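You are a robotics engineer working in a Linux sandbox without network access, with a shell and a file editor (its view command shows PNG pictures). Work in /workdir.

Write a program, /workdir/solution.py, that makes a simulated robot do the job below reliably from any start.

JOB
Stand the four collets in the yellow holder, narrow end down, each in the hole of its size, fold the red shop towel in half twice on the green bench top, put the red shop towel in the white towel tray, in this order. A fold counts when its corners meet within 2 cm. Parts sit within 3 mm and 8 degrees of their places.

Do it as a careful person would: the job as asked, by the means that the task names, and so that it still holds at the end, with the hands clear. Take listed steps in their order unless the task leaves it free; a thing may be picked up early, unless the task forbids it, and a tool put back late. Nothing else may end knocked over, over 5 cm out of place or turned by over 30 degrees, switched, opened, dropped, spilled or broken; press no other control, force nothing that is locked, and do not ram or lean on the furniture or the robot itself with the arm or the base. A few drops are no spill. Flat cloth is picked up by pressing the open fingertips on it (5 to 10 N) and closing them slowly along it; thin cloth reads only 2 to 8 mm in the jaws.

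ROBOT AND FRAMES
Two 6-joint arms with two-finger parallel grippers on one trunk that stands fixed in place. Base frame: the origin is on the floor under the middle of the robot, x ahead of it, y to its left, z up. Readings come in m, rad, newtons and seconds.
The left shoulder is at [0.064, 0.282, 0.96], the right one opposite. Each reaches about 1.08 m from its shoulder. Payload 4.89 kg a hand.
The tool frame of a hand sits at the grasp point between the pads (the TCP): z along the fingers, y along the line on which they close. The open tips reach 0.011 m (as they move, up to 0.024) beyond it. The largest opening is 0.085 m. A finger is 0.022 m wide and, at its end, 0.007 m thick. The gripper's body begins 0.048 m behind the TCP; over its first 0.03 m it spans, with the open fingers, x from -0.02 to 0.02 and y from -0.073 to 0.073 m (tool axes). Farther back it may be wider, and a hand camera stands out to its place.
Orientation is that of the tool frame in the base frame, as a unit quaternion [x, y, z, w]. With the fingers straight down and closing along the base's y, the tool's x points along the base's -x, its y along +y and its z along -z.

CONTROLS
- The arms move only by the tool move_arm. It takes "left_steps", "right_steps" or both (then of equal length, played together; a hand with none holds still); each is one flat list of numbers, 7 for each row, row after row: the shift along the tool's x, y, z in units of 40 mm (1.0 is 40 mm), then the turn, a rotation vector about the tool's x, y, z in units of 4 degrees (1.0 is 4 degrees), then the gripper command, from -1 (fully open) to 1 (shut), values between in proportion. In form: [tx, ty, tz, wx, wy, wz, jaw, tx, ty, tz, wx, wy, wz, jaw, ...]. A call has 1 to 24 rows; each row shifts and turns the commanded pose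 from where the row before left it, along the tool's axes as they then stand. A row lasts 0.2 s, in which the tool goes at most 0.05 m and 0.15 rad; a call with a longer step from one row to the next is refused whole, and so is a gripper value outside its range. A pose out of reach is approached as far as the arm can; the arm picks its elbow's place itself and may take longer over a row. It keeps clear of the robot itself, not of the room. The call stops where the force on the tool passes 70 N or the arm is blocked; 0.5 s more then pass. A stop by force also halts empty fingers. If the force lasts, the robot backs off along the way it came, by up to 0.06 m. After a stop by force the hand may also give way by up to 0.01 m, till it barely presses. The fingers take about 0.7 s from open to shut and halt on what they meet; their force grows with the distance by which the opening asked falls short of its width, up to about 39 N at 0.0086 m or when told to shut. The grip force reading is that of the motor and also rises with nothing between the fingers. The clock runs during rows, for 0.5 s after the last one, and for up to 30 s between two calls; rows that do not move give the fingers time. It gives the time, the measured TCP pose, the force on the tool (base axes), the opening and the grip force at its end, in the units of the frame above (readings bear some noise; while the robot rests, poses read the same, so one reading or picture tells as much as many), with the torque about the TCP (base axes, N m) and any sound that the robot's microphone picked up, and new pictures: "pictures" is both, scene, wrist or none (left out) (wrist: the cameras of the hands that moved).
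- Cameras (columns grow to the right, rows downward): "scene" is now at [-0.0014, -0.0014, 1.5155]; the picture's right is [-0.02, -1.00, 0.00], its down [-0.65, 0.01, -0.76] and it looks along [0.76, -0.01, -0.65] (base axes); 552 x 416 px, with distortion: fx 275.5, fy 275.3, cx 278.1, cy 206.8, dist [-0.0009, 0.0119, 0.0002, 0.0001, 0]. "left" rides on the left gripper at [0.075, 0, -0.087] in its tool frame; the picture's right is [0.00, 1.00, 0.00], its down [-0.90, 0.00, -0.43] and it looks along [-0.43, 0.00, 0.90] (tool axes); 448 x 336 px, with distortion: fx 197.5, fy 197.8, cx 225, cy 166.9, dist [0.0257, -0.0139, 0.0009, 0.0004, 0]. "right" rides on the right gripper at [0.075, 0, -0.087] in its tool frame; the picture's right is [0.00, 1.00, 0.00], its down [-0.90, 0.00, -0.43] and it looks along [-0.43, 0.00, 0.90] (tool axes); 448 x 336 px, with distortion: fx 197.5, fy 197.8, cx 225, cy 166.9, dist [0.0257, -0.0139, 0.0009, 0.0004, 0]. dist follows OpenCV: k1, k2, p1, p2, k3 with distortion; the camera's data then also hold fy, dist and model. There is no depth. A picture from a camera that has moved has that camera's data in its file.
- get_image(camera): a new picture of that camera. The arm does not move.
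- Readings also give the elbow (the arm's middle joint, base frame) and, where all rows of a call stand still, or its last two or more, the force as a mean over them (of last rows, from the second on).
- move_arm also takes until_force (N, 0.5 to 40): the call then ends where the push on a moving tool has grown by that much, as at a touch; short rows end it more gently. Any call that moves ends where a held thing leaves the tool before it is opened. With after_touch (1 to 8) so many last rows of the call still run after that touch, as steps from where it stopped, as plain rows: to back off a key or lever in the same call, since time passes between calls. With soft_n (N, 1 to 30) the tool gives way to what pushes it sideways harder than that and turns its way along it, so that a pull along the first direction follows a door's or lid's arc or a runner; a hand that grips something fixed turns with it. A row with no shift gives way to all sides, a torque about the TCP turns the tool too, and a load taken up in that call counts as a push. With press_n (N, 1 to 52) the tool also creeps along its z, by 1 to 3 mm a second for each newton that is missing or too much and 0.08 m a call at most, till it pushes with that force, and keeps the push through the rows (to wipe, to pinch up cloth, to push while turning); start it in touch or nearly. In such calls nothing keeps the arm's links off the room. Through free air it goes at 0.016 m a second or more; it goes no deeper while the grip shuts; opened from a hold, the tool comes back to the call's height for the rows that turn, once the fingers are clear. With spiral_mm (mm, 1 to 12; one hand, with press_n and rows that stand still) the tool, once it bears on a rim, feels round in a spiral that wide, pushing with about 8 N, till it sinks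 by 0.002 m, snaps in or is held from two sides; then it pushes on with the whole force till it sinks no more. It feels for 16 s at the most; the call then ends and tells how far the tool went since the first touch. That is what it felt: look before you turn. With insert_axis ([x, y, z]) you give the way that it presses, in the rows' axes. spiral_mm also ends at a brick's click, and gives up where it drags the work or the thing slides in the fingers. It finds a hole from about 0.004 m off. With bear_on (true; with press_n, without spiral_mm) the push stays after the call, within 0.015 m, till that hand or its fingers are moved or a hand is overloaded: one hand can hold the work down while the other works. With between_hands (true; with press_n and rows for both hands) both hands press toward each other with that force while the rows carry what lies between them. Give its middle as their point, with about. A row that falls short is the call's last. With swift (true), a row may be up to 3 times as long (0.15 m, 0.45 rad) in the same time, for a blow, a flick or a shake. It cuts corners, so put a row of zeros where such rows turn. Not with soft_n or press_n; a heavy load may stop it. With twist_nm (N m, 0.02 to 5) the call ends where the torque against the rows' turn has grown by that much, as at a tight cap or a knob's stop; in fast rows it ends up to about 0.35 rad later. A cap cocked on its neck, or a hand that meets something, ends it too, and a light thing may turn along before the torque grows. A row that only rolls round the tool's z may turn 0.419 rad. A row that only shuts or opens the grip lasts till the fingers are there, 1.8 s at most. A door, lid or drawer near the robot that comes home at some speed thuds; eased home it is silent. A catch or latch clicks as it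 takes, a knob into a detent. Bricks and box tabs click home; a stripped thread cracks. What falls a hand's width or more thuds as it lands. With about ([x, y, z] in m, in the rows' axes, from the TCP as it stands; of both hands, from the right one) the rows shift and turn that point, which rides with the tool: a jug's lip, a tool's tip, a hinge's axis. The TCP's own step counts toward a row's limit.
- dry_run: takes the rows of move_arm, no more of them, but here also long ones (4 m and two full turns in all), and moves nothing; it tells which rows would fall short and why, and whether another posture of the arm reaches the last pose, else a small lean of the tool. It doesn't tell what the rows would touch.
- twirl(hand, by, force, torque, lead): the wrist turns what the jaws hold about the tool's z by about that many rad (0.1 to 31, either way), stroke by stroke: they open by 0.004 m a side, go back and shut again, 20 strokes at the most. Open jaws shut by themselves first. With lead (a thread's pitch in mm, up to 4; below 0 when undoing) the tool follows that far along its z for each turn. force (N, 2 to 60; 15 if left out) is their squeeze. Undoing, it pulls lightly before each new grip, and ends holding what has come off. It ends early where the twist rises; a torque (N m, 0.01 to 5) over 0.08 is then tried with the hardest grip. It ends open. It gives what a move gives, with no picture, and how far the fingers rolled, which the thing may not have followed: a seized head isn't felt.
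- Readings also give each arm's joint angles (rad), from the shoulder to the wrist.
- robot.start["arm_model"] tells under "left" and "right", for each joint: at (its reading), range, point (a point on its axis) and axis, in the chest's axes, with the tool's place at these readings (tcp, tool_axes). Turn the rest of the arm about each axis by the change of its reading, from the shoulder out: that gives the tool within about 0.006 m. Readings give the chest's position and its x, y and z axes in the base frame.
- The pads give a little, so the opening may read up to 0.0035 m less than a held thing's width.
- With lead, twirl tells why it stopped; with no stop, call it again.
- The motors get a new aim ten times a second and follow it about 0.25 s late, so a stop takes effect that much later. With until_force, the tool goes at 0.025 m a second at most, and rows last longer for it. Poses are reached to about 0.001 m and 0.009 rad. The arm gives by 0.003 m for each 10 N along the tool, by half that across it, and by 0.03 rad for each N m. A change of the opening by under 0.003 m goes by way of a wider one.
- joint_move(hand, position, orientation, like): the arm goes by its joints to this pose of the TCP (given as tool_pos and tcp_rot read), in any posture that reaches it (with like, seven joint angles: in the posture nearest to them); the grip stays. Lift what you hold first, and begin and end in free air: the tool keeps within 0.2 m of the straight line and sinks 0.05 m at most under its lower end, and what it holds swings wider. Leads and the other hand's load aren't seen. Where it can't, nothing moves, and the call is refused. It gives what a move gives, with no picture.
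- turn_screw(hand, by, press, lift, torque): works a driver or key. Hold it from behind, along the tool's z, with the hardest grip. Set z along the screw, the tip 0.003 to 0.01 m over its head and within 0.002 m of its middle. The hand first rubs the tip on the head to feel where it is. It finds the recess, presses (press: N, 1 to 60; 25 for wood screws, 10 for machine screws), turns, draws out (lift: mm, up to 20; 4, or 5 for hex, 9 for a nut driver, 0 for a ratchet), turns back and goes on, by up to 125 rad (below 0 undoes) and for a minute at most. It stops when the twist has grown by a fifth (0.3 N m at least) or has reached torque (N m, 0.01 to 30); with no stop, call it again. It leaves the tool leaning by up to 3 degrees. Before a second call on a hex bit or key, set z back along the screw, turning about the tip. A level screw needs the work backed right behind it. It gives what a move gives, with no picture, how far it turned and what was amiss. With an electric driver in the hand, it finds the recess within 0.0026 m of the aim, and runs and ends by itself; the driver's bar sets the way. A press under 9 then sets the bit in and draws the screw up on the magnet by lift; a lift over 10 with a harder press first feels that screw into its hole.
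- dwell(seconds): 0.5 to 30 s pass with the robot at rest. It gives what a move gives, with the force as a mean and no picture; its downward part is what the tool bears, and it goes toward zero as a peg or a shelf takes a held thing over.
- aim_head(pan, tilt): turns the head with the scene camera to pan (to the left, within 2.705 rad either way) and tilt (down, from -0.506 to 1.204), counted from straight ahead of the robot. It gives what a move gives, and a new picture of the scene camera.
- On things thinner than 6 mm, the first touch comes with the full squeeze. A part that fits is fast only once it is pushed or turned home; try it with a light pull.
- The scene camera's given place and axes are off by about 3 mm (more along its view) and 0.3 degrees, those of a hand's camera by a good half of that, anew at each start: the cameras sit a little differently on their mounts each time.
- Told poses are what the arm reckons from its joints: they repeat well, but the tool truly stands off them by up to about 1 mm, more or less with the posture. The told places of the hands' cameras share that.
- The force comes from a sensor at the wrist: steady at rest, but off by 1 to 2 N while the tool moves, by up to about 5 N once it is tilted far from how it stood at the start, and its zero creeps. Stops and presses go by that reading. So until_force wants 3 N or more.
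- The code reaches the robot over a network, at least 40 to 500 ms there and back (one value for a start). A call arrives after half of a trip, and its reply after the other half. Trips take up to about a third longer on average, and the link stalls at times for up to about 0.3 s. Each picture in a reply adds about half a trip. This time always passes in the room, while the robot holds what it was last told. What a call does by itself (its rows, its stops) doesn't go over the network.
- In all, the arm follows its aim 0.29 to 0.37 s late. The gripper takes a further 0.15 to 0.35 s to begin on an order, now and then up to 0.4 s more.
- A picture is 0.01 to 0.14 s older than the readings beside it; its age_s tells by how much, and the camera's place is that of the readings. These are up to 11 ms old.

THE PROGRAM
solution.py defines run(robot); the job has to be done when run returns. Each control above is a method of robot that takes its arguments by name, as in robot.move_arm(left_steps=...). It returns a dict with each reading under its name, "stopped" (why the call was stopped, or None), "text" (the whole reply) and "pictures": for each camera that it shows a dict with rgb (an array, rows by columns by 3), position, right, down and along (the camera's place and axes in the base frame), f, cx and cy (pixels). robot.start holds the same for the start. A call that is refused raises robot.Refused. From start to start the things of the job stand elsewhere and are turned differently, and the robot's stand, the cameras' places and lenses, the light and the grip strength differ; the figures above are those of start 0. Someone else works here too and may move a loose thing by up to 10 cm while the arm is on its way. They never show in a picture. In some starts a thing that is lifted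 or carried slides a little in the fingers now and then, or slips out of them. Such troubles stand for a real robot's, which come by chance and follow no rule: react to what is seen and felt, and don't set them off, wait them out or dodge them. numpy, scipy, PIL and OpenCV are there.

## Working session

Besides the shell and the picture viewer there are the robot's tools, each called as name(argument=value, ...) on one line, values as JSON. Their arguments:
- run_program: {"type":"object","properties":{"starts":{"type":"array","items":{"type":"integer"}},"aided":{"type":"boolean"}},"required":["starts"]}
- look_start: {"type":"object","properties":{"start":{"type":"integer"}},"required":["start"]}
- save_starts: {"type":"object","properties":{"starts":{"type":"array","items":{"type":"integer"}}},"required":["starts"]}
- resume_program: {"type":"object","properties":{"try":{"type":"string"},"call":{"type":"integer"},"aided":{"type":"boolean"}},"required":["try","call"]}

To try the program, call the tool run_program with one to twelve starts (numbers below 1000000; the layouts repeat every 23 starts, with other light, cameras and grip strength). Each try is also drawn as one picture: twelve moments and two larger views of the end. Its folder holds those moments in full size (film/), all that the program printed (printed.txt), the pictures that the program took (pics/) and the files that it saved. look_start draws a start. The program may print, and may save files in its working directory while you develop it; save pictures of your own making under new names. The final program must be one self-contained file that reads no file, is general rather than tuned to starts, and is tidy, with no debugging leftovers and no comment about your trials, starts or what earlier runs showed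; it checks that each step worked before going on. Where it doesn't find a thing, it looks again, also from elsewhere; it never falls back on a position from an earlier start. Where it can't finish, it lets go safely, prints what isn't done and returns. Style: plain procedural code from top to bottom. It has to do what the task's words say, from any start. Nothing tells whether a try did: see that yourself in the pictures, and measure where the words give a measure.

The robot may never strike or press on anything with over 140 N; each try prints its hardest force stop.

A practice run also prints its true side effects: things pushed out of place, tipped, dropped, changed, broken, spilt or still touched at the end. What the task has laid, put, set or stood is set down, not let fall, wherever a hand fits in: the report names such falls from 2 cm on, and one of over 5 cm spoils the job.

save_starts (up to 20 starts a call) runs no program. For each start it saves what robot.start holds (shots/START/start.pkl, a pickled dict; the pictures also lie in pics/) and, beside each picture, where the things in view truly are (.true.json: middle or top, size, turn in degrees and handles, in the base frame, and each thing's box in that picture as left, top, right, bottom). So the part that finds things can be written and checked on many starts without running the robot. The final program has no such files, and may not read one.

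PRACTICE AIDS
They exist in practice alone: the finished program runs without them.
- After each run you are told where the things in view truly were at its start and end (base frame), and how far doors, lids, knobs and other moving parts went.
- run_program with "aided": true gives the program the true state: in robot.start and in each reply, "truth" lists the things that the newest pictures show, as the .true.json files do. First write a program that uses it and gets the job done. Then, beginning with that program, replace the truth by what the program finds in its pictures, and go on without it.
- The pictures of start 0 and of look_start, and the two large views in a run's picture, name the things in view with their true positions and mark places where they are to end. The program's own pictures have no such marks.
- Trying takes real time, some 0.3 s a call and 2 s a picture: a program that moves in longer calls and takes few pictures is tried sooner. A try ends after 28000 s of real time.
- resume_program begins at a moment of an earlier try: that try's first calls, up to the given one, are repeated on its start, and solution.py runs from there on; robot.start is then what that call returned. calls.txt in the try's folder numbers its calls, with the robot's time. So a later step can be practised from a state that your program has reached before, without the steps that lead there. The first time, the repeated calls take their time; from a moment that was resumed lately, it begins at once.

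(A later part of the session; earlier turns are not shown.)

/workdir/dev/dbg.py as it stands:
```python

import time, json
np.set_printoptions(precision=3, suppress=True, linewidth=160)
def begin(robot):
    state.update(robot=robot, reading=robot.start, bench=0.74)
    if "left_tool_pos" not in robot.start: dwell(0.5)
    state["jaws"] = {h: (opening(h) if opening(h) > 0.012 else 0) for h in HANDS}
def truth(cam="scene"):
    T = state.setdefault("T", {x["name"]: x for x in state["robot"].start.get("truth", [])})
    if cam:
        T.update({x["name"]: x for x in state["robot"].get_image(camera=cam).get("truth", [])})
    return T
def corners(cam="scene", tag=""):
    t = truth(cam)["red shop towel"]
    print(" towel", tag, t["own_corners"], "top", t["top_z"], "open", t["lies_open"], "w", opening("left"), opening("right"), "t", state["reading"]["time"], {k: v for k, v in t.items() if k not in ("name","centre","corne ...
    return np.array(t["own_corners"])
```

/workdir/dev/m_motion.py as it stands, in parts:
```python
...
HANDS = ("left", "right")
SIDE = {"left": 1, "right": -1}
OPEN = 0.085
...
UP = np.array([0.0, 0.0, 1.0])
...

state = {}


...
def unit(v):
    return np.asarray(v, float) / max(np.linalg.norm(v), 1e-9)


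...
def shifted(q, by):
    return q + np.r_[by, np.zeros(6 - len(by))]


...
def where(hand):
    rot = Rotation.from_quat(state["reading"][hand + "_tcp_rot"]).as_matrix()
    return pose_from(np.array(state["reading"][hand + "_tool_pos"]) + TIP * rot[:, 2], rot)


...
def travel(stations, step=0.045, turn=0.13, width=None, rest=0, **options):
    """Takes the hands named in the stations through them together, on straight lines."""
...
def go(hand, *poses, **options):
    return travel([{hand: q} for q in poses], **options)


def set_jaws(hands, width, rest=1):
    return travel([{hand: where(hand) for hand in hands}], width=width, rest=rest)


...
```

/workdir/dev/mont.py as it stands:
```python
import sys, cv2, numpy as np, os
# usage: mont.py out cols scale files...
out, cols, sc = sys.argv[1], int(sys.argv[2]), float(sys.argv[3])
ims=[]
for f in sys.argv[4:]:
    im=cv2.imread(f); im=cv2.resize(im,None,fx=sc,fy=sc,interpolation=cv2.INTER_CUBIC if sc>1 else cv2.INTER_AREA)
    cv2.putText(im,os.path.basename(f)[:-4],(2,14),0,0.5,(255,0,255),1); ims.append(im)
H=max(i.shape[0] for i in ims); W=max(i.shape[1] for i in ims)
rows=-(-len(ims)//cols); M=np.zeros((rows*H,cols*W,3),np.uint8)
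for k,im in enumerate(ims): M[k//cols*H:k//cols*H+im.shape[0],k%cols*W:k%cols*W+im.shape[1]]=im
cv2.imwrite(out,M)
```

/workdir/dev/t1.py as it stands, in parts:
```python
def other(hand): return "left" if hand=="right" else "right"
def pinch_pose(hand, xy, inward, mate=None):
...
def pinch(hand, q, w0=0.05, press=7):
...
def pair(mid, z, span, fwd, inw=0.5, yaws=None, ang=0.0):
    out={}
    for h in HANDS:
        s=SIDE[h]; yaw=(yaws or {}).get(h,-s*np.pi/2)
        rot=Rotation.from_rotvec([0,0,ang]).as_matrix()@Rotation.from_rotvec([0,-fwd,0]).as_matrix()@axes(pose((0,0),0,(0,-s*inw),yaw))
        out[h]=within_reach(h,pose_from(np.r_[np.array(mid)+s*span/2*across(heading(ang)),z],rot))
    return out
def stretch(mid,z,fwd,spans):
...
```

View /workdir/v/a.png

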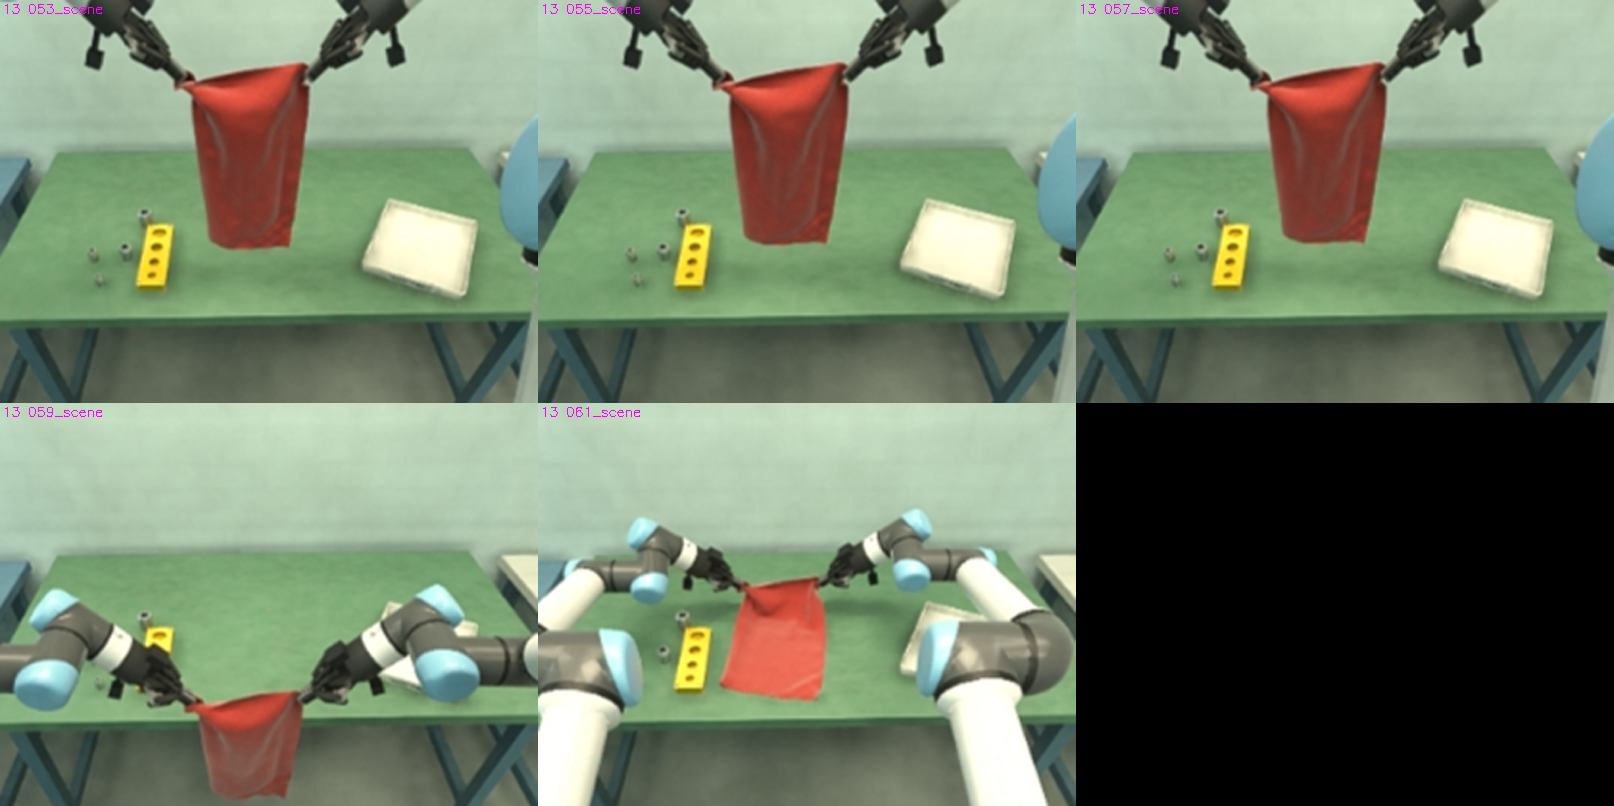

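```bash
cd /workdir && cat > dev/m_vision.py <<'EOF'

# ---------------------------------------------------------------- pictures

def project(pic, points):
    rel = np.asarray(points, float) - pic["position"]
    depth = np.maximum(rel @ pic["along"], 1e-3)
    x, y = rel @ pic["right"] / depth, rel @ pic["down"] / depth
    k1, k2, p1, p2, k3 = pic["dist"]
    r2 = np.minimum(x * x + y * y, 2.6)
    gain = 1 + r2 * (k1 + r2 * (k2 + r2 * k3))
    u = x * gain + 2 * p1 * x * y + p2 * (r2 + 2 * x * x)
    v = y * gain + p1 * (r2 + 2 * y * y) + 2 * p2 * x * y
    pixels = np.stack([pic["cx"] + pic["f"] * u, pic["cy"] + pic["fy"] * v], -1)
    return np.where((x * x + y * y < 9)[..., None], pixels, -1000.0)


def rays(pic, pixels):
    lens = np.array([[pic["f"], 0, pic["cx"]], [0, pic["fy"], pic["cy"]], [0, 0, 1]])
    flat = cv2.undistortPoints(np.asarray(pixels, float).reshape(-1, 1, 2), lens, np.asarray(pic["dist"], float))
    return flat[:, 0] @ np.array([pic["right"], pic["down"]]) + pic["along"]


def on_plane(pic, pixels, z):
    ways = rays(pic, pixels)
    return (pic["position"] + ways * ((z - pic["position"][2]) / np.minimum(ways[:, 2:], -1e-3)))[:, :2]


def sample(pic, points, image=None):
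    """What the picture (or an image of its size) shows at a 2-d array of points in the room."""
    image = pic["rgb"] if image is None else image
    return cv2.remap(image.astype(np.float32), project(pic, points).astype(np.float32), None, cv2.INTER_LINEAR)


def past_fingers(pic):
    """The pixels of a hand's camera that its own wide-open fingers leave free."""
    outline = np.array([[-1.3, 0.45], [-0.78, 0.36], [-0.64, 0.33], [-0.45, 0.1], [-0.31, 0.1], [-0.3, 0.3],
                        [-0.42, 0.6], [0, 0.6], [0, 1], [-1.3, 1]])
    free = np.ones(pic["rgb"].shape[:2], np.uint8)
    for side in (1, -1):
        cv2.fillPoly(free, [(outline * [side, 1] * pic["f"] + [pic["cx"], pic["cy"]]).astype(np.int32)], 0)
    return free


def chart_points(z):
    rows, cols = np.mgrid[:CHART_SHAPE[0], :CHART_SHAPE[1]]
    return np.dstack([CHART_CORNER[0] - rows * CELL, CHART_CORNER[1] - cols * CELL, np.full(rows.shape, z)])


def to_cells(xy):
    return ((CHART_CORNER - np.asarray(xy)[..., :2]) / CELL)[..., ::-1]


def from_cells(cells):
    return CHART_CORNER - np.asarray(cells, float)[..., ::-1] * CELL


def chart(pic, z, hand_camera=True):
    """The picture as seen from straight above on the level z, and where it shows that level."""
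    pixels = project(pic, chart_points(z)).astype(np.float32)
    free = past_fingers(pic) if hand_camera else np.ones(pic["rgb"].shape[:2])
    both = cv2.remap(np.dstack([pic["rgb"], free]).astype(np.float32), pixels, None, cv2.INTER_LINEAR)
    return both[..., :3], both[..., 3] > 0.99


def shares(rgb):
    rgb = np.asarray(rgb, np.float32)
    return np.moveaxis(rgb / (rgb.sum(-1, keepdims=True) + 20), -1, 0)


def is_red(rgb):
    r, g, b = shares(rgb)
    return (r - g > 0.065) & (g - b < 0.04 + 0.3 * (r - g))


def is_yellow(rgb):
    r, g, b = shares(rgb)
    return (g - b > 0.13) & (abs(r - g) < 0.03 + 0.35 * (g - b - 0.13)) & (r - b > 0.12)


def is_green(rgb):
    r, g, b = shares(rgb)
    return (g - r > 0.025) & (g - b > 0.01) & (2 * g - r - b > 0.09)


def disc(radius):
    size = 2 * int(round(radius / CELL)) + 1
    return cv2.getStructuringElement(cv2.MORPH_ELLIPSE, (size, size))


def largest_patch(mask):
    labels, count = ndimage.label(mask)
    if count == 0:
        return np.zeros(mask.shape, bool)
    return ndimage.binary_fill_holes(labels == 1 + np.argmax(np.bincount(labels.ravel())[1:]))


def cells_of(mask):
    return from_cells(np.argwhere(mask)[:, ::-1])

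EOF
python3 - <<'EOF'
s=open('/workdir/dev/m_motion.py').read()
s=s.replace('\nstate = {}','''
CELL = 0.0015
CHART_CORNER = np.array([1.25, 0.85])
CHART_SHAPE = (500, 1134)

state = {}''')
open('/workdir/dev/m_motion.py','w').write(s)
EOF
cat >> dev/t1.py <<'EOF'
def overhead(xy,tag):
    travel([pair(xy,0.74+0.2,0.2,0.0,0.2)],width=OPEN,pictures="wrist",rest=1)
    r=state["reading"]; t=[x for x in r["truth"] if x["name"]=="red shop towel"][0]
    ims=[]
    for h in HANDS:
        im,ok=chart(r["pictures"][h],0.741); im=np.ascontiguousarray((im*(0.5+0.5*ok[...,None])).astype(np.uint8))
        for k,c in enumerate(to_cells(np.array(t["own_corners"]))): cv2.circle(im,tuple(int(round(v)) for v in c),3,(0,0,255),1)
        a=to_cells([1.12,xy[1]+0.23]).astype(int); ims.append(im[a[1]:a[1]+350,a[0]:a[0]+306,::-1])
    cv2.imwrite(f"ov_{tag}.png",np.hstack(ims))
    print(" over",tag,t["own_corners"],t["top_z"],t["lies_open"],{k: v for k, v in t.items() if k not in ("name","centre","corners","top_z","own_corners","lies_open","box")} or "")
    return np.array(t["own_corners"])
EOF
cat > dev/e9.py <<'EOF'
def run(robot):
    begin(robot); B=0.74
    yh=0.2; y0=yh-0.22; span=0.212
    travel([pair((1.03,y0),B+0.02,span,0.0,0.6)],step=0.02)
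    set_jaws(HANDS,0.025)
    travel([pair((1.0,y0),B+0.08,span+0.08,0.0,0.6)],step=0.02)
    C=overhead((0.82,y0),"a")
    for h,k,sg in (("left",0,-1),("right",1,1)):
        d=unit([1,sg])
        go(other(h),shifted(where(other(h)),[0,-SIDE[h]*0.1*(h=="left"),0]))
        pinch(h,pinch_pose(h,C[k][:2]+0.008*d,d),w0=0.04)
    travel([{h:shifted(where(h),0.05*UP) for h in HANDS}],step=0.02)
    travel([pair((0.8,y0),B+0.25,0.2,0.0,0.7),pair((0.8,y0),B+0.45,0.2,0.0,0.7)],step=0.03)
    span=stretch((0.8,y0),B+0.45,0.0,np.arange(0.2,0.3,0.012))-0.012
    corners()
    travel([pair((1.06,y0),B+0.43,span,0.9)],step=0.03,rest=3)
    travel([pair((1.06,y0),B+0.37,span,0.9),pair((0.70,y0),B+0.04,span,0.6),pair((0.66,y0),B+0.015,span,0.6)],step=0.018)
    set_jaws(HANDS,0.02)
    travel([pair((0.62,y0),B+0.04,span+0.04,0.6),pair((0.6,y0),B+0.15,span+0.1,0.3)],step=0.02)
    C=overhead((0.82,y0),"b")
EOF
cat dev/m_motion.py dev/m_vision.py dev/dbg.py dev/t1.py dev/e9.py > solution.py; tail -2 runs/015_start13/calls.txt
```

```text
42 126.0 s move_arm
43 126.3 s get_image
```

resume_program(try="runs/015_start13", call=42, aided=true)

```text
start 13: the program ran to its end; ended at 196 s after 23 calls; force stops 0; side effects: none; picture: runs/016_start13/film.png
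truly, at the start (base frame, m): large collet middle [0.932, 0.243, 0.763], turned -145.0 degrees; medium collet middle [0.801, 0.274, 0.76], turned -90.0 degrees; small collet middle [0.796, 0.355, 0.757], turned -126.0 degrees; tiny collet middle [0.711, 0.323, 0.756], turned 5.0 degrees; red shop towel middle [0.952, -0.097, 0.758], its own corners [[0.932, -0.147, 0.741], [1.036, -0.187, 0.776], [1.064, -0.088, 0.741], [0.845, 0.009, 0.741]], 31% lying open; green bench top top [0.97, -0.1, 0.74], turned -90.0 degrees; white towel tray top [0.819, -0.473, 0.744], turned -117.0 degrees
truly, at the end (base frame, m): large collet middle [0.932, 0.243, 0.763], turned -145.0 degrees; medium collet middle [0.801, 0.274, 0.76], turned -90.0 degrees; small collet middle [0.796, 0.355, 0.757], turned -126.0 degrees; tiny collet middle [0.711, 0.323, 0.756], turned 5.0 degrees; red shop towel middle [0.84, 0.018, 0.743], its own corners [[0.683, 0.075, 0.746], [0.636, -0.119, 0.752], [1.037, -0.118, 0.741], [1.012, 0.141, 0.741]], 85% lying open; green bench top top [0.97, -0.1, 0.74], turned -90.0 degrees; white towel tray top [0.819, -0.473, 0.744], turned -117.0 degrees; white towel tray middle [0.819, -0.473, 0.755], turned -117.0 degrees
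 over a [[0.704, 0.09, 0.741], [0.661, -0.098, 0.751], [1.063, -0.136, 0.741], [1.036, 0.107, 0.753]] 0.783 0.77 
pinch left [ 0.71   0.084  0.74  -0.    -0.    -2.356] [0.71  0.084 0.742] [-0.9  1.   7.3] 0.0052 2.8
pinch right [ 0.667 -0.092  0.74  -0.     0.     2.356] [ 0.668 -0.091  0.741] [1.2 1.7 7.7] 0.0016 26.2
  span 0.2 0.0 0.0023 0.0016
  span 0.212 26.2 0.002 0.0016
 towel  [[0.797, 0.078, 1.18], [0.799, -0.126, 1.212], [0.799, -0.109, 0.811], [0.828, 0.122, 0.816]] top 1.212 open 0.08 w 0.002 0.0016 t 173.0 
 over b [[0.683, 0.075, 0.746], [0.636, -0.119, 0.752], [1.037, -0.118, 0.741], [1.012, 0.141, 0.741]] 0.763 0.85
```

```bash
cd /workdir; d=runs/$(ls runs | tail -1); python3 dev/mont.py v/a.png 3 1.1 $d/ov_a.png $d/pics/*scene.png $d/ov_b.png
```

```text
(no output)
```

View /workdir/v/a.png

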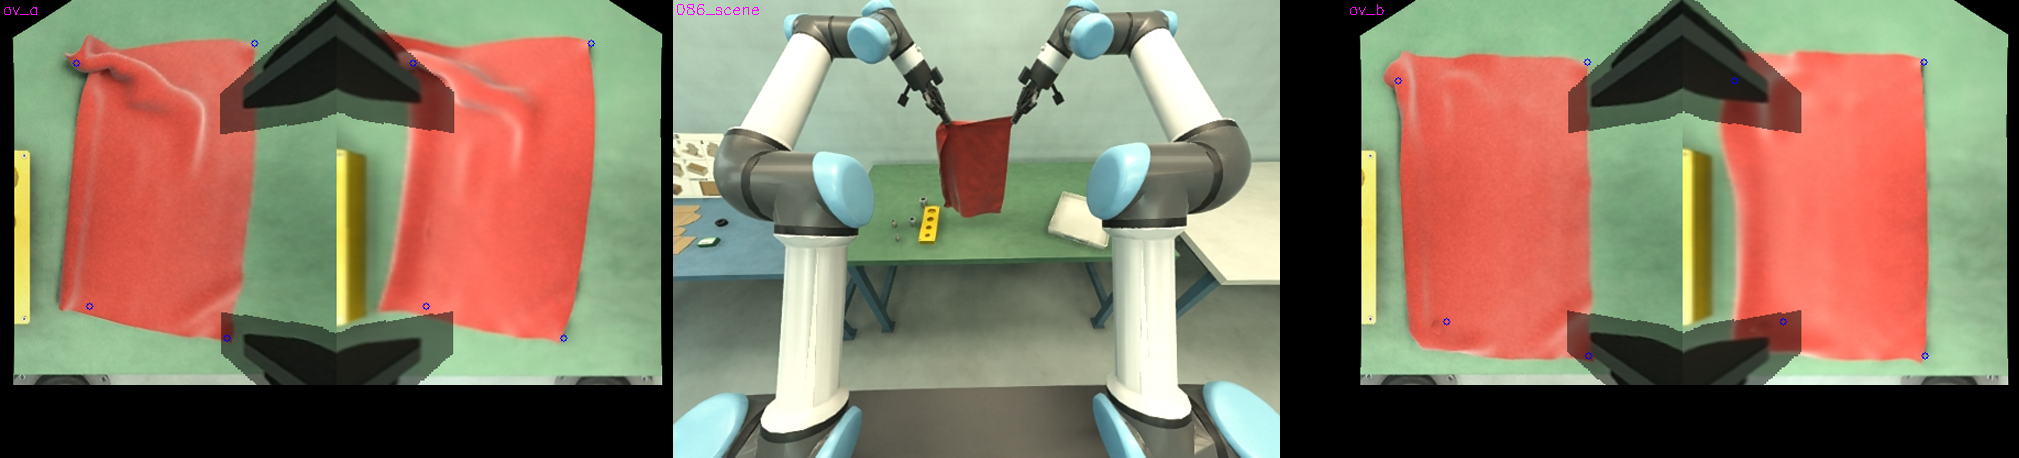

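```bash
cd /workdir; ls; ls dev runs; cat dev/m_motion.py
```

```text
dev
pics
runs
shots
solution.py
start0
v
dev:
base0.py
dbg.py
dv.py
e1.py
e2.py
e3.py
e4.py
e5.py
e6.py
e7.py
e8.py
e9.py
m_motion.py
m_vision.py
mont.py
show.py
t1.py

runs:
002_start1
004_start0
005_start0
006_start1
006_start14
006_start15
006_start5
007_start1
007_start14
008_start0
009_start17
010_start0
010_start17
010_start18
010_start9
011_start0
011_start1
011_start10
011_start11
011_start2
011_start3
011_start4
011_start5
011_start6
011_start7
011_start8
011_start9
012_start12
012_start13
012_start14
012_start15
012_start16
012_start17
012_start18
012_start19
012_start20
012_start21
012_start22
013_start13
013_start15
013_start17
014_start13
015_start13
016_start13
import itertools

import cv2
import numpy as np
from scipy import ndimage, optimize
from scipy.spatial.transform import Rotation

HANDS = ("left", "right")
SIDE = {"left": 1, "right": -1}
OPEN = 0.085
TIP = 0.024
UP = np.array([0.0, 0.0, 1.0])
DOWNWARD = np.diag([-1.0, 1.0, -1.0])

CELL = 0.0015
CHART_CORNER = np.array([1.25, 0.85])
CHART_SHAPE = (500, 1134)

state = {}


# ---------------------------------------------------------------- poses
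# A pose is (x, y, z, lean x, lean y, yaw): the place of the shut fingertips, the way and the
# angle by which the fingers point off the plumb line, and the hand's turn about them.

def unit(v):
    return np.asarray(v, float) / max(np.linalg.norm(v), 1e-9)


def heading(angle):
    return np.array([np.cos(angle), np.sin(angle)])


def bearing(v):
    return float(np.arctan2(v[1], v[0]))


def wrap(angle):
    return (angle + np.pi) % (2 * np.pi) - np.pi


def across(v):
    return np.array([-v[1], v[0]])


def pose(xy, z, lean=(0.0, 0.0), yaw=0.0):
    return np.array([xy[0], xy[1], z, lean[0], lean[1], yaw], float)


def shifted(q, by):
    return q + np.r_[by, np.zeros(6 - len(by))]


def axes(q):
    turn = Rotation.from_rotvec([q[4], -q[3], 0]) * Rotation.from_rotvec([0, 0, q[5]])
    return turn.as_matrix() @ DOWNWARD


def pose_from(tip, rot):
    lean = unit(rot[:2, 2]) * np.arccos(np.clip(-rot[2, 2], -1, 1))
    spin = Rotation.from_rotvec([-lean[1], lean[0], 0]).as_matrix() @ rot @ DOWNWARD
    return pose(tip, tip[2], lean, bearing(spin[:, 0]))


def where(hand):
    rot = Rotation.from_quat(state["reading"][hand + "_tcp_rot"]).as_matrix()
    return pose_from(np.array(state["reading"][hand + "_tool_pos"]) + TIP * rot[:, 2], rot)


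def opening(hand):
    return state["reading"][hand + "_grip_width"]


def force(hand):
    return np.array(state["reading"][hand + "_wrist_force"])


def tip_shortfall(width):
    """How far the open fingertips stay behind the place of the shut ones."""
    return float(np.interp(width, [0, 0.02, 0.04, 0.06, OPEN], [0, 0.0004, 0.002, 0.0055, 0.013]))


def arm_joints(hand, q):
    """Middles of the wrist joints and of the elbow, and the reach that is left over."""
    along = axes(q)[:, 2]
    base = np.array([0.06, 0.42 * SIDE[hand], 0.96])
    wrist = q[:3] - (0.242 + TIP) * along
    out = (wrist - base)[:2]
    ahead = heading(bearing(out) + SIDE[hand] * np.arcsin(min(1, 0.134 / np.linalg.norm(out))))
    normal = np.r_[across(ahead), 0]
    knuckle = wrist - 0.1 * unit(np.cross(along, normal))
    cuff = knuckle + SIDE[hand] * 0.134 * normal
    span = np.linalg.norm(cuff - base)
    way = (cuff - base) / span
    foot = min(0.425, (0.425 ** 2 - 0.392 ** 2 + span ** 2) / (2 * span))
    elbow = base + foot * way + np.sqrt(0.425 ** 2 - foot ** 2) * np.cross(way, normal)
    return wrist, knuckle, cuff, elbow, 0.817 - span


def reaches(hand, q, margin=0.012):
    return arm_joints(hand, q)[4] > margin


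def arm_balls(hand, q):
    """Balls (x, y, z, radius) that cover the hand, its camera and the forearm."""
    rot = axes(q)
    wrist, knuckle, cuff, elbow, _ = arm_joints(hand, q)
    own = np.array([[0, 0, -0.02, 0.025], [0, 0.035, -0.08, 0.035], [0, -0.035, -0.08, 0.035],
                    [0.075, 0, -0.115, 0.035], [0, 0, -0.14, 0.048], [0, 0, -0.2, 0.048],
                    [0, 0, -0.28, 0.055]])
    balls = [np.r_[q[:3] + rot @ b[:3], b[3]] for b in own]
    for a, b, count in ((wrist, knuckle, 2), (knuckle, cuff, 2), (cuff, elbow, 6)):
        balls += [np.r_[a + (b - a) * (k + 1) / count, 0.055] for k in range(count)]
    return np.array(balls)


def gap_between(poses):
    a, b = (arm_balls(hand, poses[hand]) for hand in HANDS)
    return np.min(np.linalg.norm(a[:, None, :3] - b[None, :, :3], axis=2) - a[:, None, 3] - b[None, :, 3])


def outward(hand, xy):
    return unit(np.asarray(xy[:2]) - [0.06, 0.3 * SIDE[hand]])


def within_reach(hand, q):
    """The pose with its fingers leant away from the shoulder as far as the reach demands."""
    for extra in np.arange(0, 1.25, 0.05):
        leant = shifted(q, np.r_[0, 0, 0, extra * outward(hand, q)])
        if reaches(hand, leant):
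            break
    return leant


# ---------------------------------------------------------------- moving

def rows_between(poses, widths):
    rows = []
    for a, b, width in zip(poses, poses[1:], widths):
        ra, rb = axes(a), axes(b)
        shift = ra.T @ ((b[:3] - TIP * rb[:, 2]) - (a[:3] - TIP * ra[:, 2]))
        turn = Rotation.from_matrix(ra.T @ rb).as_rotvec()
        rows += [*(shift / 0.04), *(turn / np.radians(4)), np.clip(1 - 2 * width / OPEN, -1, 1)]
    return [float(value) for value in rows]


def play(tracks, widths, **options):
    """Runs each hand through its poses, one a row; returns why it stopped, or None."""
    count = len(next(iter(tracks.values())))
    size = int(np.ceil(count / np.ceil(count / 24)))
    last = {hand: where(hand) for hand in tracks}
    for first in range(0, count, size):
        steps = {}
        for hand, track in tracks.items():
            part, jaws = track[first:first + size], widths[hand][first:first + size]
            steps[hand + "_steps"] = rows_between([last[hand], *part], jaws)
            last[hand], state["jaws"][hand] = part[-1], jaws[-1]
        state["reading"] = state["robot"].move_arm(**steps, **options)
        if state["reading"]["stopped"]:
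            break
    return state["reading"]["stopped"]


def travel(stations, step=0.045, turn=0.13, width=None, rest=0, **options):
    """Takes the hands named in the stations through them together, on straight lines."""
    last = {hand: where(hand) for hand in stations[0]}
    tracks = {hand: [] for hand in last}
    for station in stations:
        count = 1
        for hand, q in station.items():
            far = np.linalg.norm((q - last[hand])[:3])
            angle = np.linalg.norm((q - last[hand])[3:5]) + abs(q[5] - last[hand][5])
            count = max(count, int(np.ceil(max(far / step, angle / turn, (far + TIP * angle) / 0.048))))
        for hand, q in station.items():
            tracks[hand] += list(np.linspace(last[hand], q, count + 1)[1:])
            last[hand] = q
    tracks = {hand: track + track[-1:] * rest for hand, track in tracks.items()}
    widths = {hand: [state["jaws"][hand] if width is None else width] * len(tracks[hand]) for hand in tracks}
    return play(tracks, widths, **options)


def go(hand, *poses, **options):
    return travel([{hand: q} for q in poses], **options)


def set_jaws(hands, width, rest=1):
    return travel([{hand: where(hand) for hand in hands}], width=width, rest=rest)


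def dwell(seconds):
    state["reading"] = state["robot"].dwell(seconds=seconds)


def picture(camera):
    return state["robot"].get_image(camera=camera)["pictures"][camera]
```

```bash
cd /workdir; cat dev/m_vision.py; cat dev/dbg.py; cat dev/t1.py; cat dev/e8.py; cat dev/e9.py; cat dev/dv.py; cat dev/show.py; cat dev/mont.py; nproc
```

```text
# ---------------------------------------------------------------- pictures

def project(pic, points):
    rel = np.asarray(points, float) - pic["position"]
    depth = np.maximum(rel @ pic["along"], 1e-3)
    x, y = rel @ pic["right"] / depth, rel @ pic["down"] / depth
    k1, k2, p1, p2, k3 = pic["dist"]
    r2 = np.minimum(x * x + y * y, 2.6)
    gain = 1 + r2 * (k1 + r2 * (k2 + r2 * k3))
    u = x * gain + 2 * p1 * x * y + p2 * (r2 + 2 * x * x)
    v = y * gain + p1 * (r2 + 2 * y * y) + 2 * p2 * x * y
    pixels = np.stack([pic["cx"] + pic["f"] * u, pic["cy"] + pic["fy"] * v], -1)
    return np.where((x * x + y * y < 9)[..., None], pixels, -1000.0)


def rays(pic, pixels):
    lens = np.array([[pic["f"], 0, pic["cx"]], [0, pic["fy"], pic["cy"]], [0, 0, 1]])
    flat = cv2.undistortPoints(np.asarray(pixels, float).reshape(-1, 1, 2), lens, np.asarray(pic["dist"], float))
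    return flat[:, 0] @ np.array([pic["right"], pic["down"]]) + pic["along"]


def on_plane(pic, pixels, z):
    ways = rays(pic, pixels)
    return (pic["position"] + ways * ((z - pic["position"][2]) / np.minimum(ways[:, 2:], -1e-3)))[:, :2]


def sample(pic, points, image=None):
    """What the picture (or an image of its size) shows at a 2-d array of points in the room."""
    image = pic["rgb"] if image is None else image
    return cv2.remap(image.astype(np.float32), project(pic, points).astype(np.float32), None, cv2.INTER_LINEAR)


def past_fingers(pic):
    """The pixels of a hand's camera that its own wide-open fingers leave free."""
    outline = np.array([[-1.3, 0.45], [-0.78, 0.36], [-0.64, 0.33], [-0.45, 0.1], [-0.31, 0.1], [-0.3, 0.3],
                        [-0.42, 0.6], [0, 0.6], [0, 1], [-1.3, 1]])
    free = np.ones(pic["rgb"].shape[:2], np.uint8)
    for side in (1, -1):
        cv2.fillPoly(free, [(outline * [side, 1] * pic["f"] + [pic["cx"], pic["cy"]]).astype(np.int32)], 0)
    return free


def chart_points(z):
    rows, cols = np.mgrid[:CHART_SHAPE[0], :CHART_SHAPE[1]]
    return np.dstack([CHART_CORNER[0] - rows * CELL, CHART_CORNER[1] - cols * CELL, np.full(rows.shape, z)])


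def to_cells(xy):
    return ((CHART_CORNER - np.asarray(xy)[..., :2]) / CELL)[..., ::-1]


def from_cells(cells):
    return CHART_CORNER - np.asarray(cells, float)[..., ::-1] * CELL


def chart(pic, z, hand_camera=True):
    """The picture as seen from straight above on the level z, and where it shows that level."""
    pixels = project(pic, chart_points(z)).astype(np.float32)
    free = past_fingers(pic) if hand_camera else np.ones(pic["rgb"].shape[:2])
    both = cv2.remap(np.dstack([pic["rgb"], free]).astype(np.float32), pixels, None, cv2.INTER_LINEAR)
    return both[..., :3], both[..., 3] > 0.99


def shares(rgb):
    rgb = np.asarray(rgb, np.float32)
    return np.moveaxis(rgb / (rgb.sum(-1, keepdims=True) + 20), -1, 0)


def is_red(rgb):
    r, g, b = shares(rgb)
    return (r - g > 0.065) & (g - b < 0.04 + 0.3 * (r - g))


def is_yellow(rgb):
    r, g, b = shares(rgb)
    return (g - b > 0.13) & (abs(r - g) < 0.03 + 0.35 * (g - b - 0.13)) & (r - b > 0.12)


def is_green(rgb):
    r, g, b = shares(rgb)
    return (g - r > 0.025) & (g - b > 0.01) & (2 * g - r - b > 0.09)


def disc(radius):
    size = 2 * int(round(radius / CELL)) + 1
    return cv2.getStructuringElement(cv2.MORPH_ELLIPSE, (size, size))


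def largest_patch(mask):
    labels, count = ndimage.label(mask)
    if count == 0:
        return np.zeros(mask.shape, bool)
    return ndimage.binary_fill_holes(labels == 1 + np.argmax(np.bincount(labels.ravel())[1:]))


def cells_of(mask):
    return from_cells(np.argwhere(mask)[:, ::-1])


import time, json
np.set_printoptions(precision=3, suppress=True, linewidth=160)
def begin(robot):
    state.update(robot=robot, reading=robot.start, bench=0.74)
    if "left_tool_pos" not in robot.start: dwell(0.5)
    state["jaws"] = {h: (opening(h) if opening(h) > 0.012 else 0) for h in HANDS}
def truth(cam="scene"):
    T = state.setdefault("T", {x["name"]: x for x in state["robot"].start.get("truth", [])})
    if cam:
        T.update({x["name"]: x for x in state["robot"].get_image(camera=cam).get("truth", [])})
    return T
def corners(cam="scene", tag=""):
    t = truth(cam)["red shop towel"]
    print(" towel", tag, t["own_corners"], "top", t["top_z"], "open", t["lies_open"], "w", opening("left"), opening("right"), "t", state["reading"]["time"], {k: v for k, v in t.items() if k not in ("name","centre","corners","top_z","own_corners","lies_open","box")} or "")
    return np.array(t["own_corners"])
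def other(hand): return "left" if hand=="right" else "right"
def pinch_pose(hand, xy, inward, mate=None):
    best=None
    for flip, twist, lean in itertools.product((1,-1), np.radians([0,10,-10,20,-20,30,-30]), np.radians([0,10,-10,20,-20,30,-30,40,-40])):
        yaw = wrap(bearing(inward)+flip*np.pi/2+twist)
        q = pose(xy, state["bench"]+0.011*abs(np.sin(lean)), lean*heading(yaw), yaw)
        if abs(yaw)>2.6 or not reaches(hand, shifted(q,0.05*UP)): continue
        if mate is not None and gap_between({hand:q, other(hand):mate})<0.02: continue
        cost = abs(twist)*1.5+abs(lean)+0.1*abs(yaw+SIDE[hand]*1.0)
        if best is None or cost<best[0]: best=cost,q
def pinch(hand, q, w0=0.05, press=7):
    low = shifted(q, axes(q)[:,2]*tip_shortfall(w0)*UP)
    go(hand, shifted(low,0.07*UP), shifted(low,0.012*UP), width=w0)
    go(hand, shifted(low,-0.01*UP), step=0.002, until_force=4)
    here=where(hand)
    ws=[w0]*2+list(np.linspace(w0,0,7)[1:])+[0]*3
    play({hand:[here]*len(ws)},{hand:ws},press_n=press, insert_axis=[float(v) for v in axes(here).T@-UP], pictures="wrist")
    print("pinch",hand,q,where(hand)[:3],force(hand),opening(hand),state["reading"][hand+"_grip_force"])
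    return opening(hand)>0.0005
def pair(mid, z, span, fwd, inw=0.5, yaws=None, ang=0.0):
    out={}
    for h in HANDS:
        s=SIDE[h]; yaw=(yaws or {}).get(h,-s*np.pi/2)
        rot=Rotation.from_rotvec([0,0,ang]).as_matrix()@Rotation.from_rotvec([0,-fwd,0]).as_matrix()@axes(pose((0,0),0,(0,-s*inw),yaw))
        out[h]=within_reach(h,pose_from(np.r_[np.array(mid)+s*span/2*across(heading(ang)),z],rot))
    return out
def stretch(mid,z,fwd,spans):
    f0=None
    for span in spans:
        travel([pair(mid,z,span,fwd)],step=0.03,rest=3)
        f=force("right")[1]-force("left")[1]
        f0=f if f0 is None else f0
        print("  span",round(span,3),round(f-f0,1),opening("left"),opening("right"))
        if f-f0>3: break
    return span
def overhead(xy,tag):
    travel([pair(xy,0.74+0.2,0.2,0.0,0.2)],width=OPEN,pictures="wrist",rest=1)
    r=state["reading"]; t=[x for x in r["truth"] if x["name"]=="red shop towel"][0]
    ims=[]
    for h in HANDS:
        im,ok=chart(r["pictures"][h],0.741); im=np.ascontiguousarray((im*(0.5+0.5*ok[...,None])).astype(np.uint8))
        for k,c in enumerate(to_cells(np.array(t["own_corners"]))): cv2.circle(im,tuple(int(round(v)) for v in c),3,(0,0,255),1)
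        a=to_cells([1.12,xy[1]+0.23]).astype(int); ims.append(im[a[1]:a[1]+350,a[0]:a[0]+306,::-1])
    cv2.imwrite(f"ov_{tag}.png",np.hstack(ims))
    print(" over",tag,t["own_corners"],t["top_z"],t["lies_open"],{k: v for k, v in t.items() if k not in ("name","centre","corners","top_z","own_corners","lies_open","box")} or "")
    return np.array(t["own_corners"])
def run(robot):
    begin(robot); B=0.74
    C = corners(None); T=truth(None)
    cen = np.array(T["red shop towel"]["centre"])
    yh = T["green bench top"]["top"][1]+0.3
    y0 = yh-0.22
    go("right", pose((0.55,-0.5),1.0))
    d = unit((cen - C[3])[:2])
    if not pinch("left", pinch_pose("left", C[3][:2]+0.022*d, d)): return
    q=where("left")
    top=within_reach("left",pose((0.70,y0-0.08),B+0.52))
    go("left", shifted(q,0.06*UP), within_reach("left",pose(cen,B+0.3)), top, step=0.03, rest=5)
    corners()
    go("left", within_reach("left",pose((0.70,y0-0.08),B+0.45)), within_reach("left",pose((0.92,y0+0.08),B+0.22)), step=0.02)
    go("right", pose((0.70,y0-0.1),B+0.15,(0,0),0.8))
    C=corners("right")
    d = unit((C[3]-C[1])[:2])
    if not pinch("right", pinch_pose("right", C[1][:2]+0.018*d, d, where("left"))): return
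    go("right", shifted(where("right"),0.06*UP), step=0.02)
    mid=(0.68,yh-0.33)
    travel([pair((0.75,mid[1]),B+0.34,0.36,0.2)],step=0.03)
    span=stretch(mid,B+0.34,0.2,np.arange(0.38,0.52,0.012))-0.012
    corners()
    travel([pair((0.64,mid[1]),B+0.24,span,0.2), pair((0.90,mid[1]),B+0.05,span,0.2)],step=0.02)
    corners()
    q=where("left"); q[2]=B+0.015
    go("left",q,step=0.015); set_jaws(["left"],0.04)
    go("left",shifted(q,0.08*UP), within_reach("left",pose((0.76,mid[1]+0.05),B+0.2,(0,0),-0.7)))
    C=corners("left")
    d=unit(unit(C[1]-C[0])[:2]+unit(C[3]-C[0])[:2])
    q=pinch_pose("left", C[0][:2]+0.018*d, d, where("right"))
    if q is None or not pinch("left", q): return
    go("left", shifted(where("left"),0.06*UP), step=0.02)
    travel([pair((0.8,y0),B+0.25,0.19,0.3),pair((0.85,y0),B+0.45,0.19,0.6)],step=0.03)
    span=stretch((0.9,y0),B+0.45,0.7,np.arange(0.2,0.3,0.01))-0.012
    travel([pair((1.06,y0),B+0.43,span,0.9)],step=0.02,rest=5)
    corners()
    travel([pair((1.06,y0),B+0.37,span,0.9),pair((0.70,y0),B+0.04,span,0.6),pair((0.66,y0),B+0.015,span,0.6)],step=0.018)
    corners()
    set_jaws(HANDS,0.02)
    travel([pair((0.62,y0),B+0.04,span+0.04,0.6),pair((0.6,y0),B+0.15,span+0.1,0.3)],step=0.02)
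    travel([{"left":pose((0.55,0.5),1.0),"right":within_reach("right",pose((0.8,y0+0.04),B+0.27,(0,0),1.57))}],width=OPEN)
    corners("right")
def run(robot):
    begin(robot); B=0.74
    yh=0.2; y0=yh-0.22; span=0.212
    travel([pair((1.03,y0),B+0.02,span,0.0,0.6)],step=0.02)
    set_jaws(HANDS,0.025)
    travel([pair((1.0,y0),B+0.08,span+0.08,0.0,0.6)],step=0.02)
    C=overhead((0.82,y0),"a")
    for h,k,sg in (("left",0,-1),("right",1,1)):
        d=unit([1,sg])
        go(other(h),shifted(where(other(h)),[0,-SIDE[h]*0.1*(h=="left"),0]))
        pinch(h,pinch_pose(h,C[k][:2]+0.008*d,d),w0=0.04)
    travel([{h:shifted(where(h),0.05*UP) for h in HANDS}],step=0.02)
    travel([pair((0.8,y0),B+0.25,0.2,0.0,0.7),pair((0.8,y0),B+0.45,0.2,0.0,0.7)],step=0.03)
    span=stretch((0.8,y0),B+0.45,0.0,np.arange(0.2,0.3,0.012))-0.012
    corners()
    travel([pair((1.06,y0),B+0.43,span,0.9)],step=0.03,rest=3)
    travel([pair((1.06,y0),B+0.37,span,0.9),pair((0.70,y0),B+0.04,span,0.6),pair((0.66,y0),B+0.015,span,0.6)],step=0.018)
    set_jaws(HANDS,0.02)
    travel([pair((0.62,y0),B+0.04,span+0.04,0.6),pair((0.6,y0),B+0.15,span+0.1,0.3)],step=0.02)
    C=overhead((0.82,y0),"b")
import cv2, json, glob, numpy as np, os
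np.set_printoptions(precision=4, suppress=True, linewidth=160)
def load(f):
    d=json.load(open(f[:-4]+'.json'))
    d={k:(np.array(v,float) if isinstance(v,list) else v) for k,v in d.items()}
    d['rgb']=cv2.imread(f)[:,:,::-1].copy(); d['file']=f
    return d
def survey(s):
    d=f'/workdir/runs/{"011" if s<12 else "012"}_start{s}'
    g=lambda c:[load(f) for f in sorted(glob.glob(f'{d}/pics/*_{c}.png'))[1:]]
    return g('scene')[0],g('left'),g('right'),json.load(open(d+'/truth.json'))
def mont(ims,cols,out='/workdir/v/a.png',labels=None,sc=1):
    ims=[cv2.resize(i,None,fx=sc,fy=sc,interpolation=cv2.INTER_AREA if sc<1 else cv2.INTER_CUBIC) for i in ims]
    ims=[np.dstack([i]*3) if i.ndim==2 else i for i in ims]
    H=max(i.shape[0] for i in ims); W=max(i.shape[1] for i in ims)
    rows=-(-len(ims)//cols); M=np.zeros((rows*H,cols*W,3),np.uint8)
    for k,im in enumerate(ims):
        M[k//cols*H:k//cols*H+im.shape[0],k%cols*W:k%cols*W+im.shape[1]]=im[:,:,::-1]
        cv2.putText(M,str(labels[k] if labels else k),(k%cols*W+2,k//cols*H+13),0,0.45,(255,0,255),1)
    cv2.imwrite(out,M)
import sys; sys.path.insert(0,'/workdir/dev')
from dv import *
from base0 import project
# show.py cols scale rundir[:first[:last]] ...
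ims=[];lab=[]
for a in sys.argv[3:]:
    a=a.split(':'); fs=sorted(glob.glob(f'/workdir/runs/{a[0]}/pics/*.png'))
    lo=int(a[1]) if len(a)>1 else 1; hi=int(a[2]) if len(a)>2 else 10**6
    fs.sort(key=lambda f:int(os.path.basename(f).split('_')[0]))
    for f in fs:
        n=int(os.path.basename(f).split('_')[0])
        if not lo<=n<=hi: continue
        p=load(f); im=p['rgb']
        if 'scene' in f:
            c=project(p,[0.82,-0.08,0.9]); im=cv2.resize(cv2.getRectSubPix(im,(280,210),(float(c[0]),float(c[1]))),(448,336),interpolation=cv2.INTER_CUBIC)
        ims.append(im); lab.append(a[0].split('start')[-1]+' '+os.path.basename(f)[:-4])
mont(ims,int(sys.argv[1]),labels=lab,sc=float(sys.argv[2])); print(len(ims))
import sys, cv2, numpy as np, os
# usage: mont.py out cols scale files...
out, cols, sc = sys.argv[1], int(sys.argv[2]), float(sys.argv[3])
ims=[]
for f in sys.argv[4:]:
    im=cv2.imread(f); im=cv2.resize(im,None,fx=sc,fy=sc,interpolation=cv2.INTER_CUBIC if sc>1 else cv2.INTER_AREA)
    cv2.putText(im,os.path.basename(f)[:-4],(2,14),0,0.5,(255,0,255),1); ims.append(im)
H=max(i.shape[0] for i in ims); W=max(i.shape[1] for i in ims)
rows=-(-len(ims)//cols); M=np.zeros((rows*H,cols*W,3),np.uint8)
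for k,im in enumerate(ims): M[k//cols*H:k//cols*H+im.shape[0],k%cols*W:k%cols*W+im.shape[1]]=im
cv2.imwrite(out,M)
2
```

```bash
cd /workdir; ls runs/016_start13 runs/016_start13/film; cat runs/016_start13/printed.txt; cat runs/016_start13/truth.json | head -c 3500; python3 dev/mont.py v/a.png 2 1.5 start0/pics/000_scene.png runs/016_start13/ov_b.png
```

```text
runs/016_start13:
calls.txt
film
film.png
ov_a.png
ov_b.png
pics
printed.txt
solution.py

runs/016_start13/film:
00_98s.png
01_106s.png
02_114s.png
03_126s.png
04_134s.png
05_141s.png
06_151s.png
07_162s.png
08_171s.png
09_173s.png
10_186s.png
11_196s.png
 over a [[0.704, 0.09, 0.741], [0.661, -0.098, 0.751], [1.063, -0.136, 0.741], [1.036, 0.107, 0.753]] 0.783 0.77 
pinch left [ 0.71   0.084  0.74  -0.    -0.    -2.356] [0.71  0.084 0.742] [-0.9  1.   7.3] 0.0052 2.8
pinch right [ 0.667 -0.092  0.74  -0.     0.     2.356] [ 0.668 -0.091  0.741] [1.2 1.7 7.7] 0.0016 26.2
  span 0.2 0.0 0.0023 0.0016
  span 0.212 26.2 0.002 0.0016
 towel  [[0.797, 0.078, 1.18], [0.799, -0.126, 1.212], [0.799, -0.109, 0.811], [0.828, 0.122, 0.816]] top 1.212 open 0.08 w 0.002 0.0016 t 173.0 
 over b [[0.683, 0.075, 0.746], [0.636, -0.119, 0.752], [1.037, -0.118, 0.741], [1.012, 0.141, 0.741]] 0.763 0.85 cat: runs/016_start13/truth.json: No such file or directory
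```

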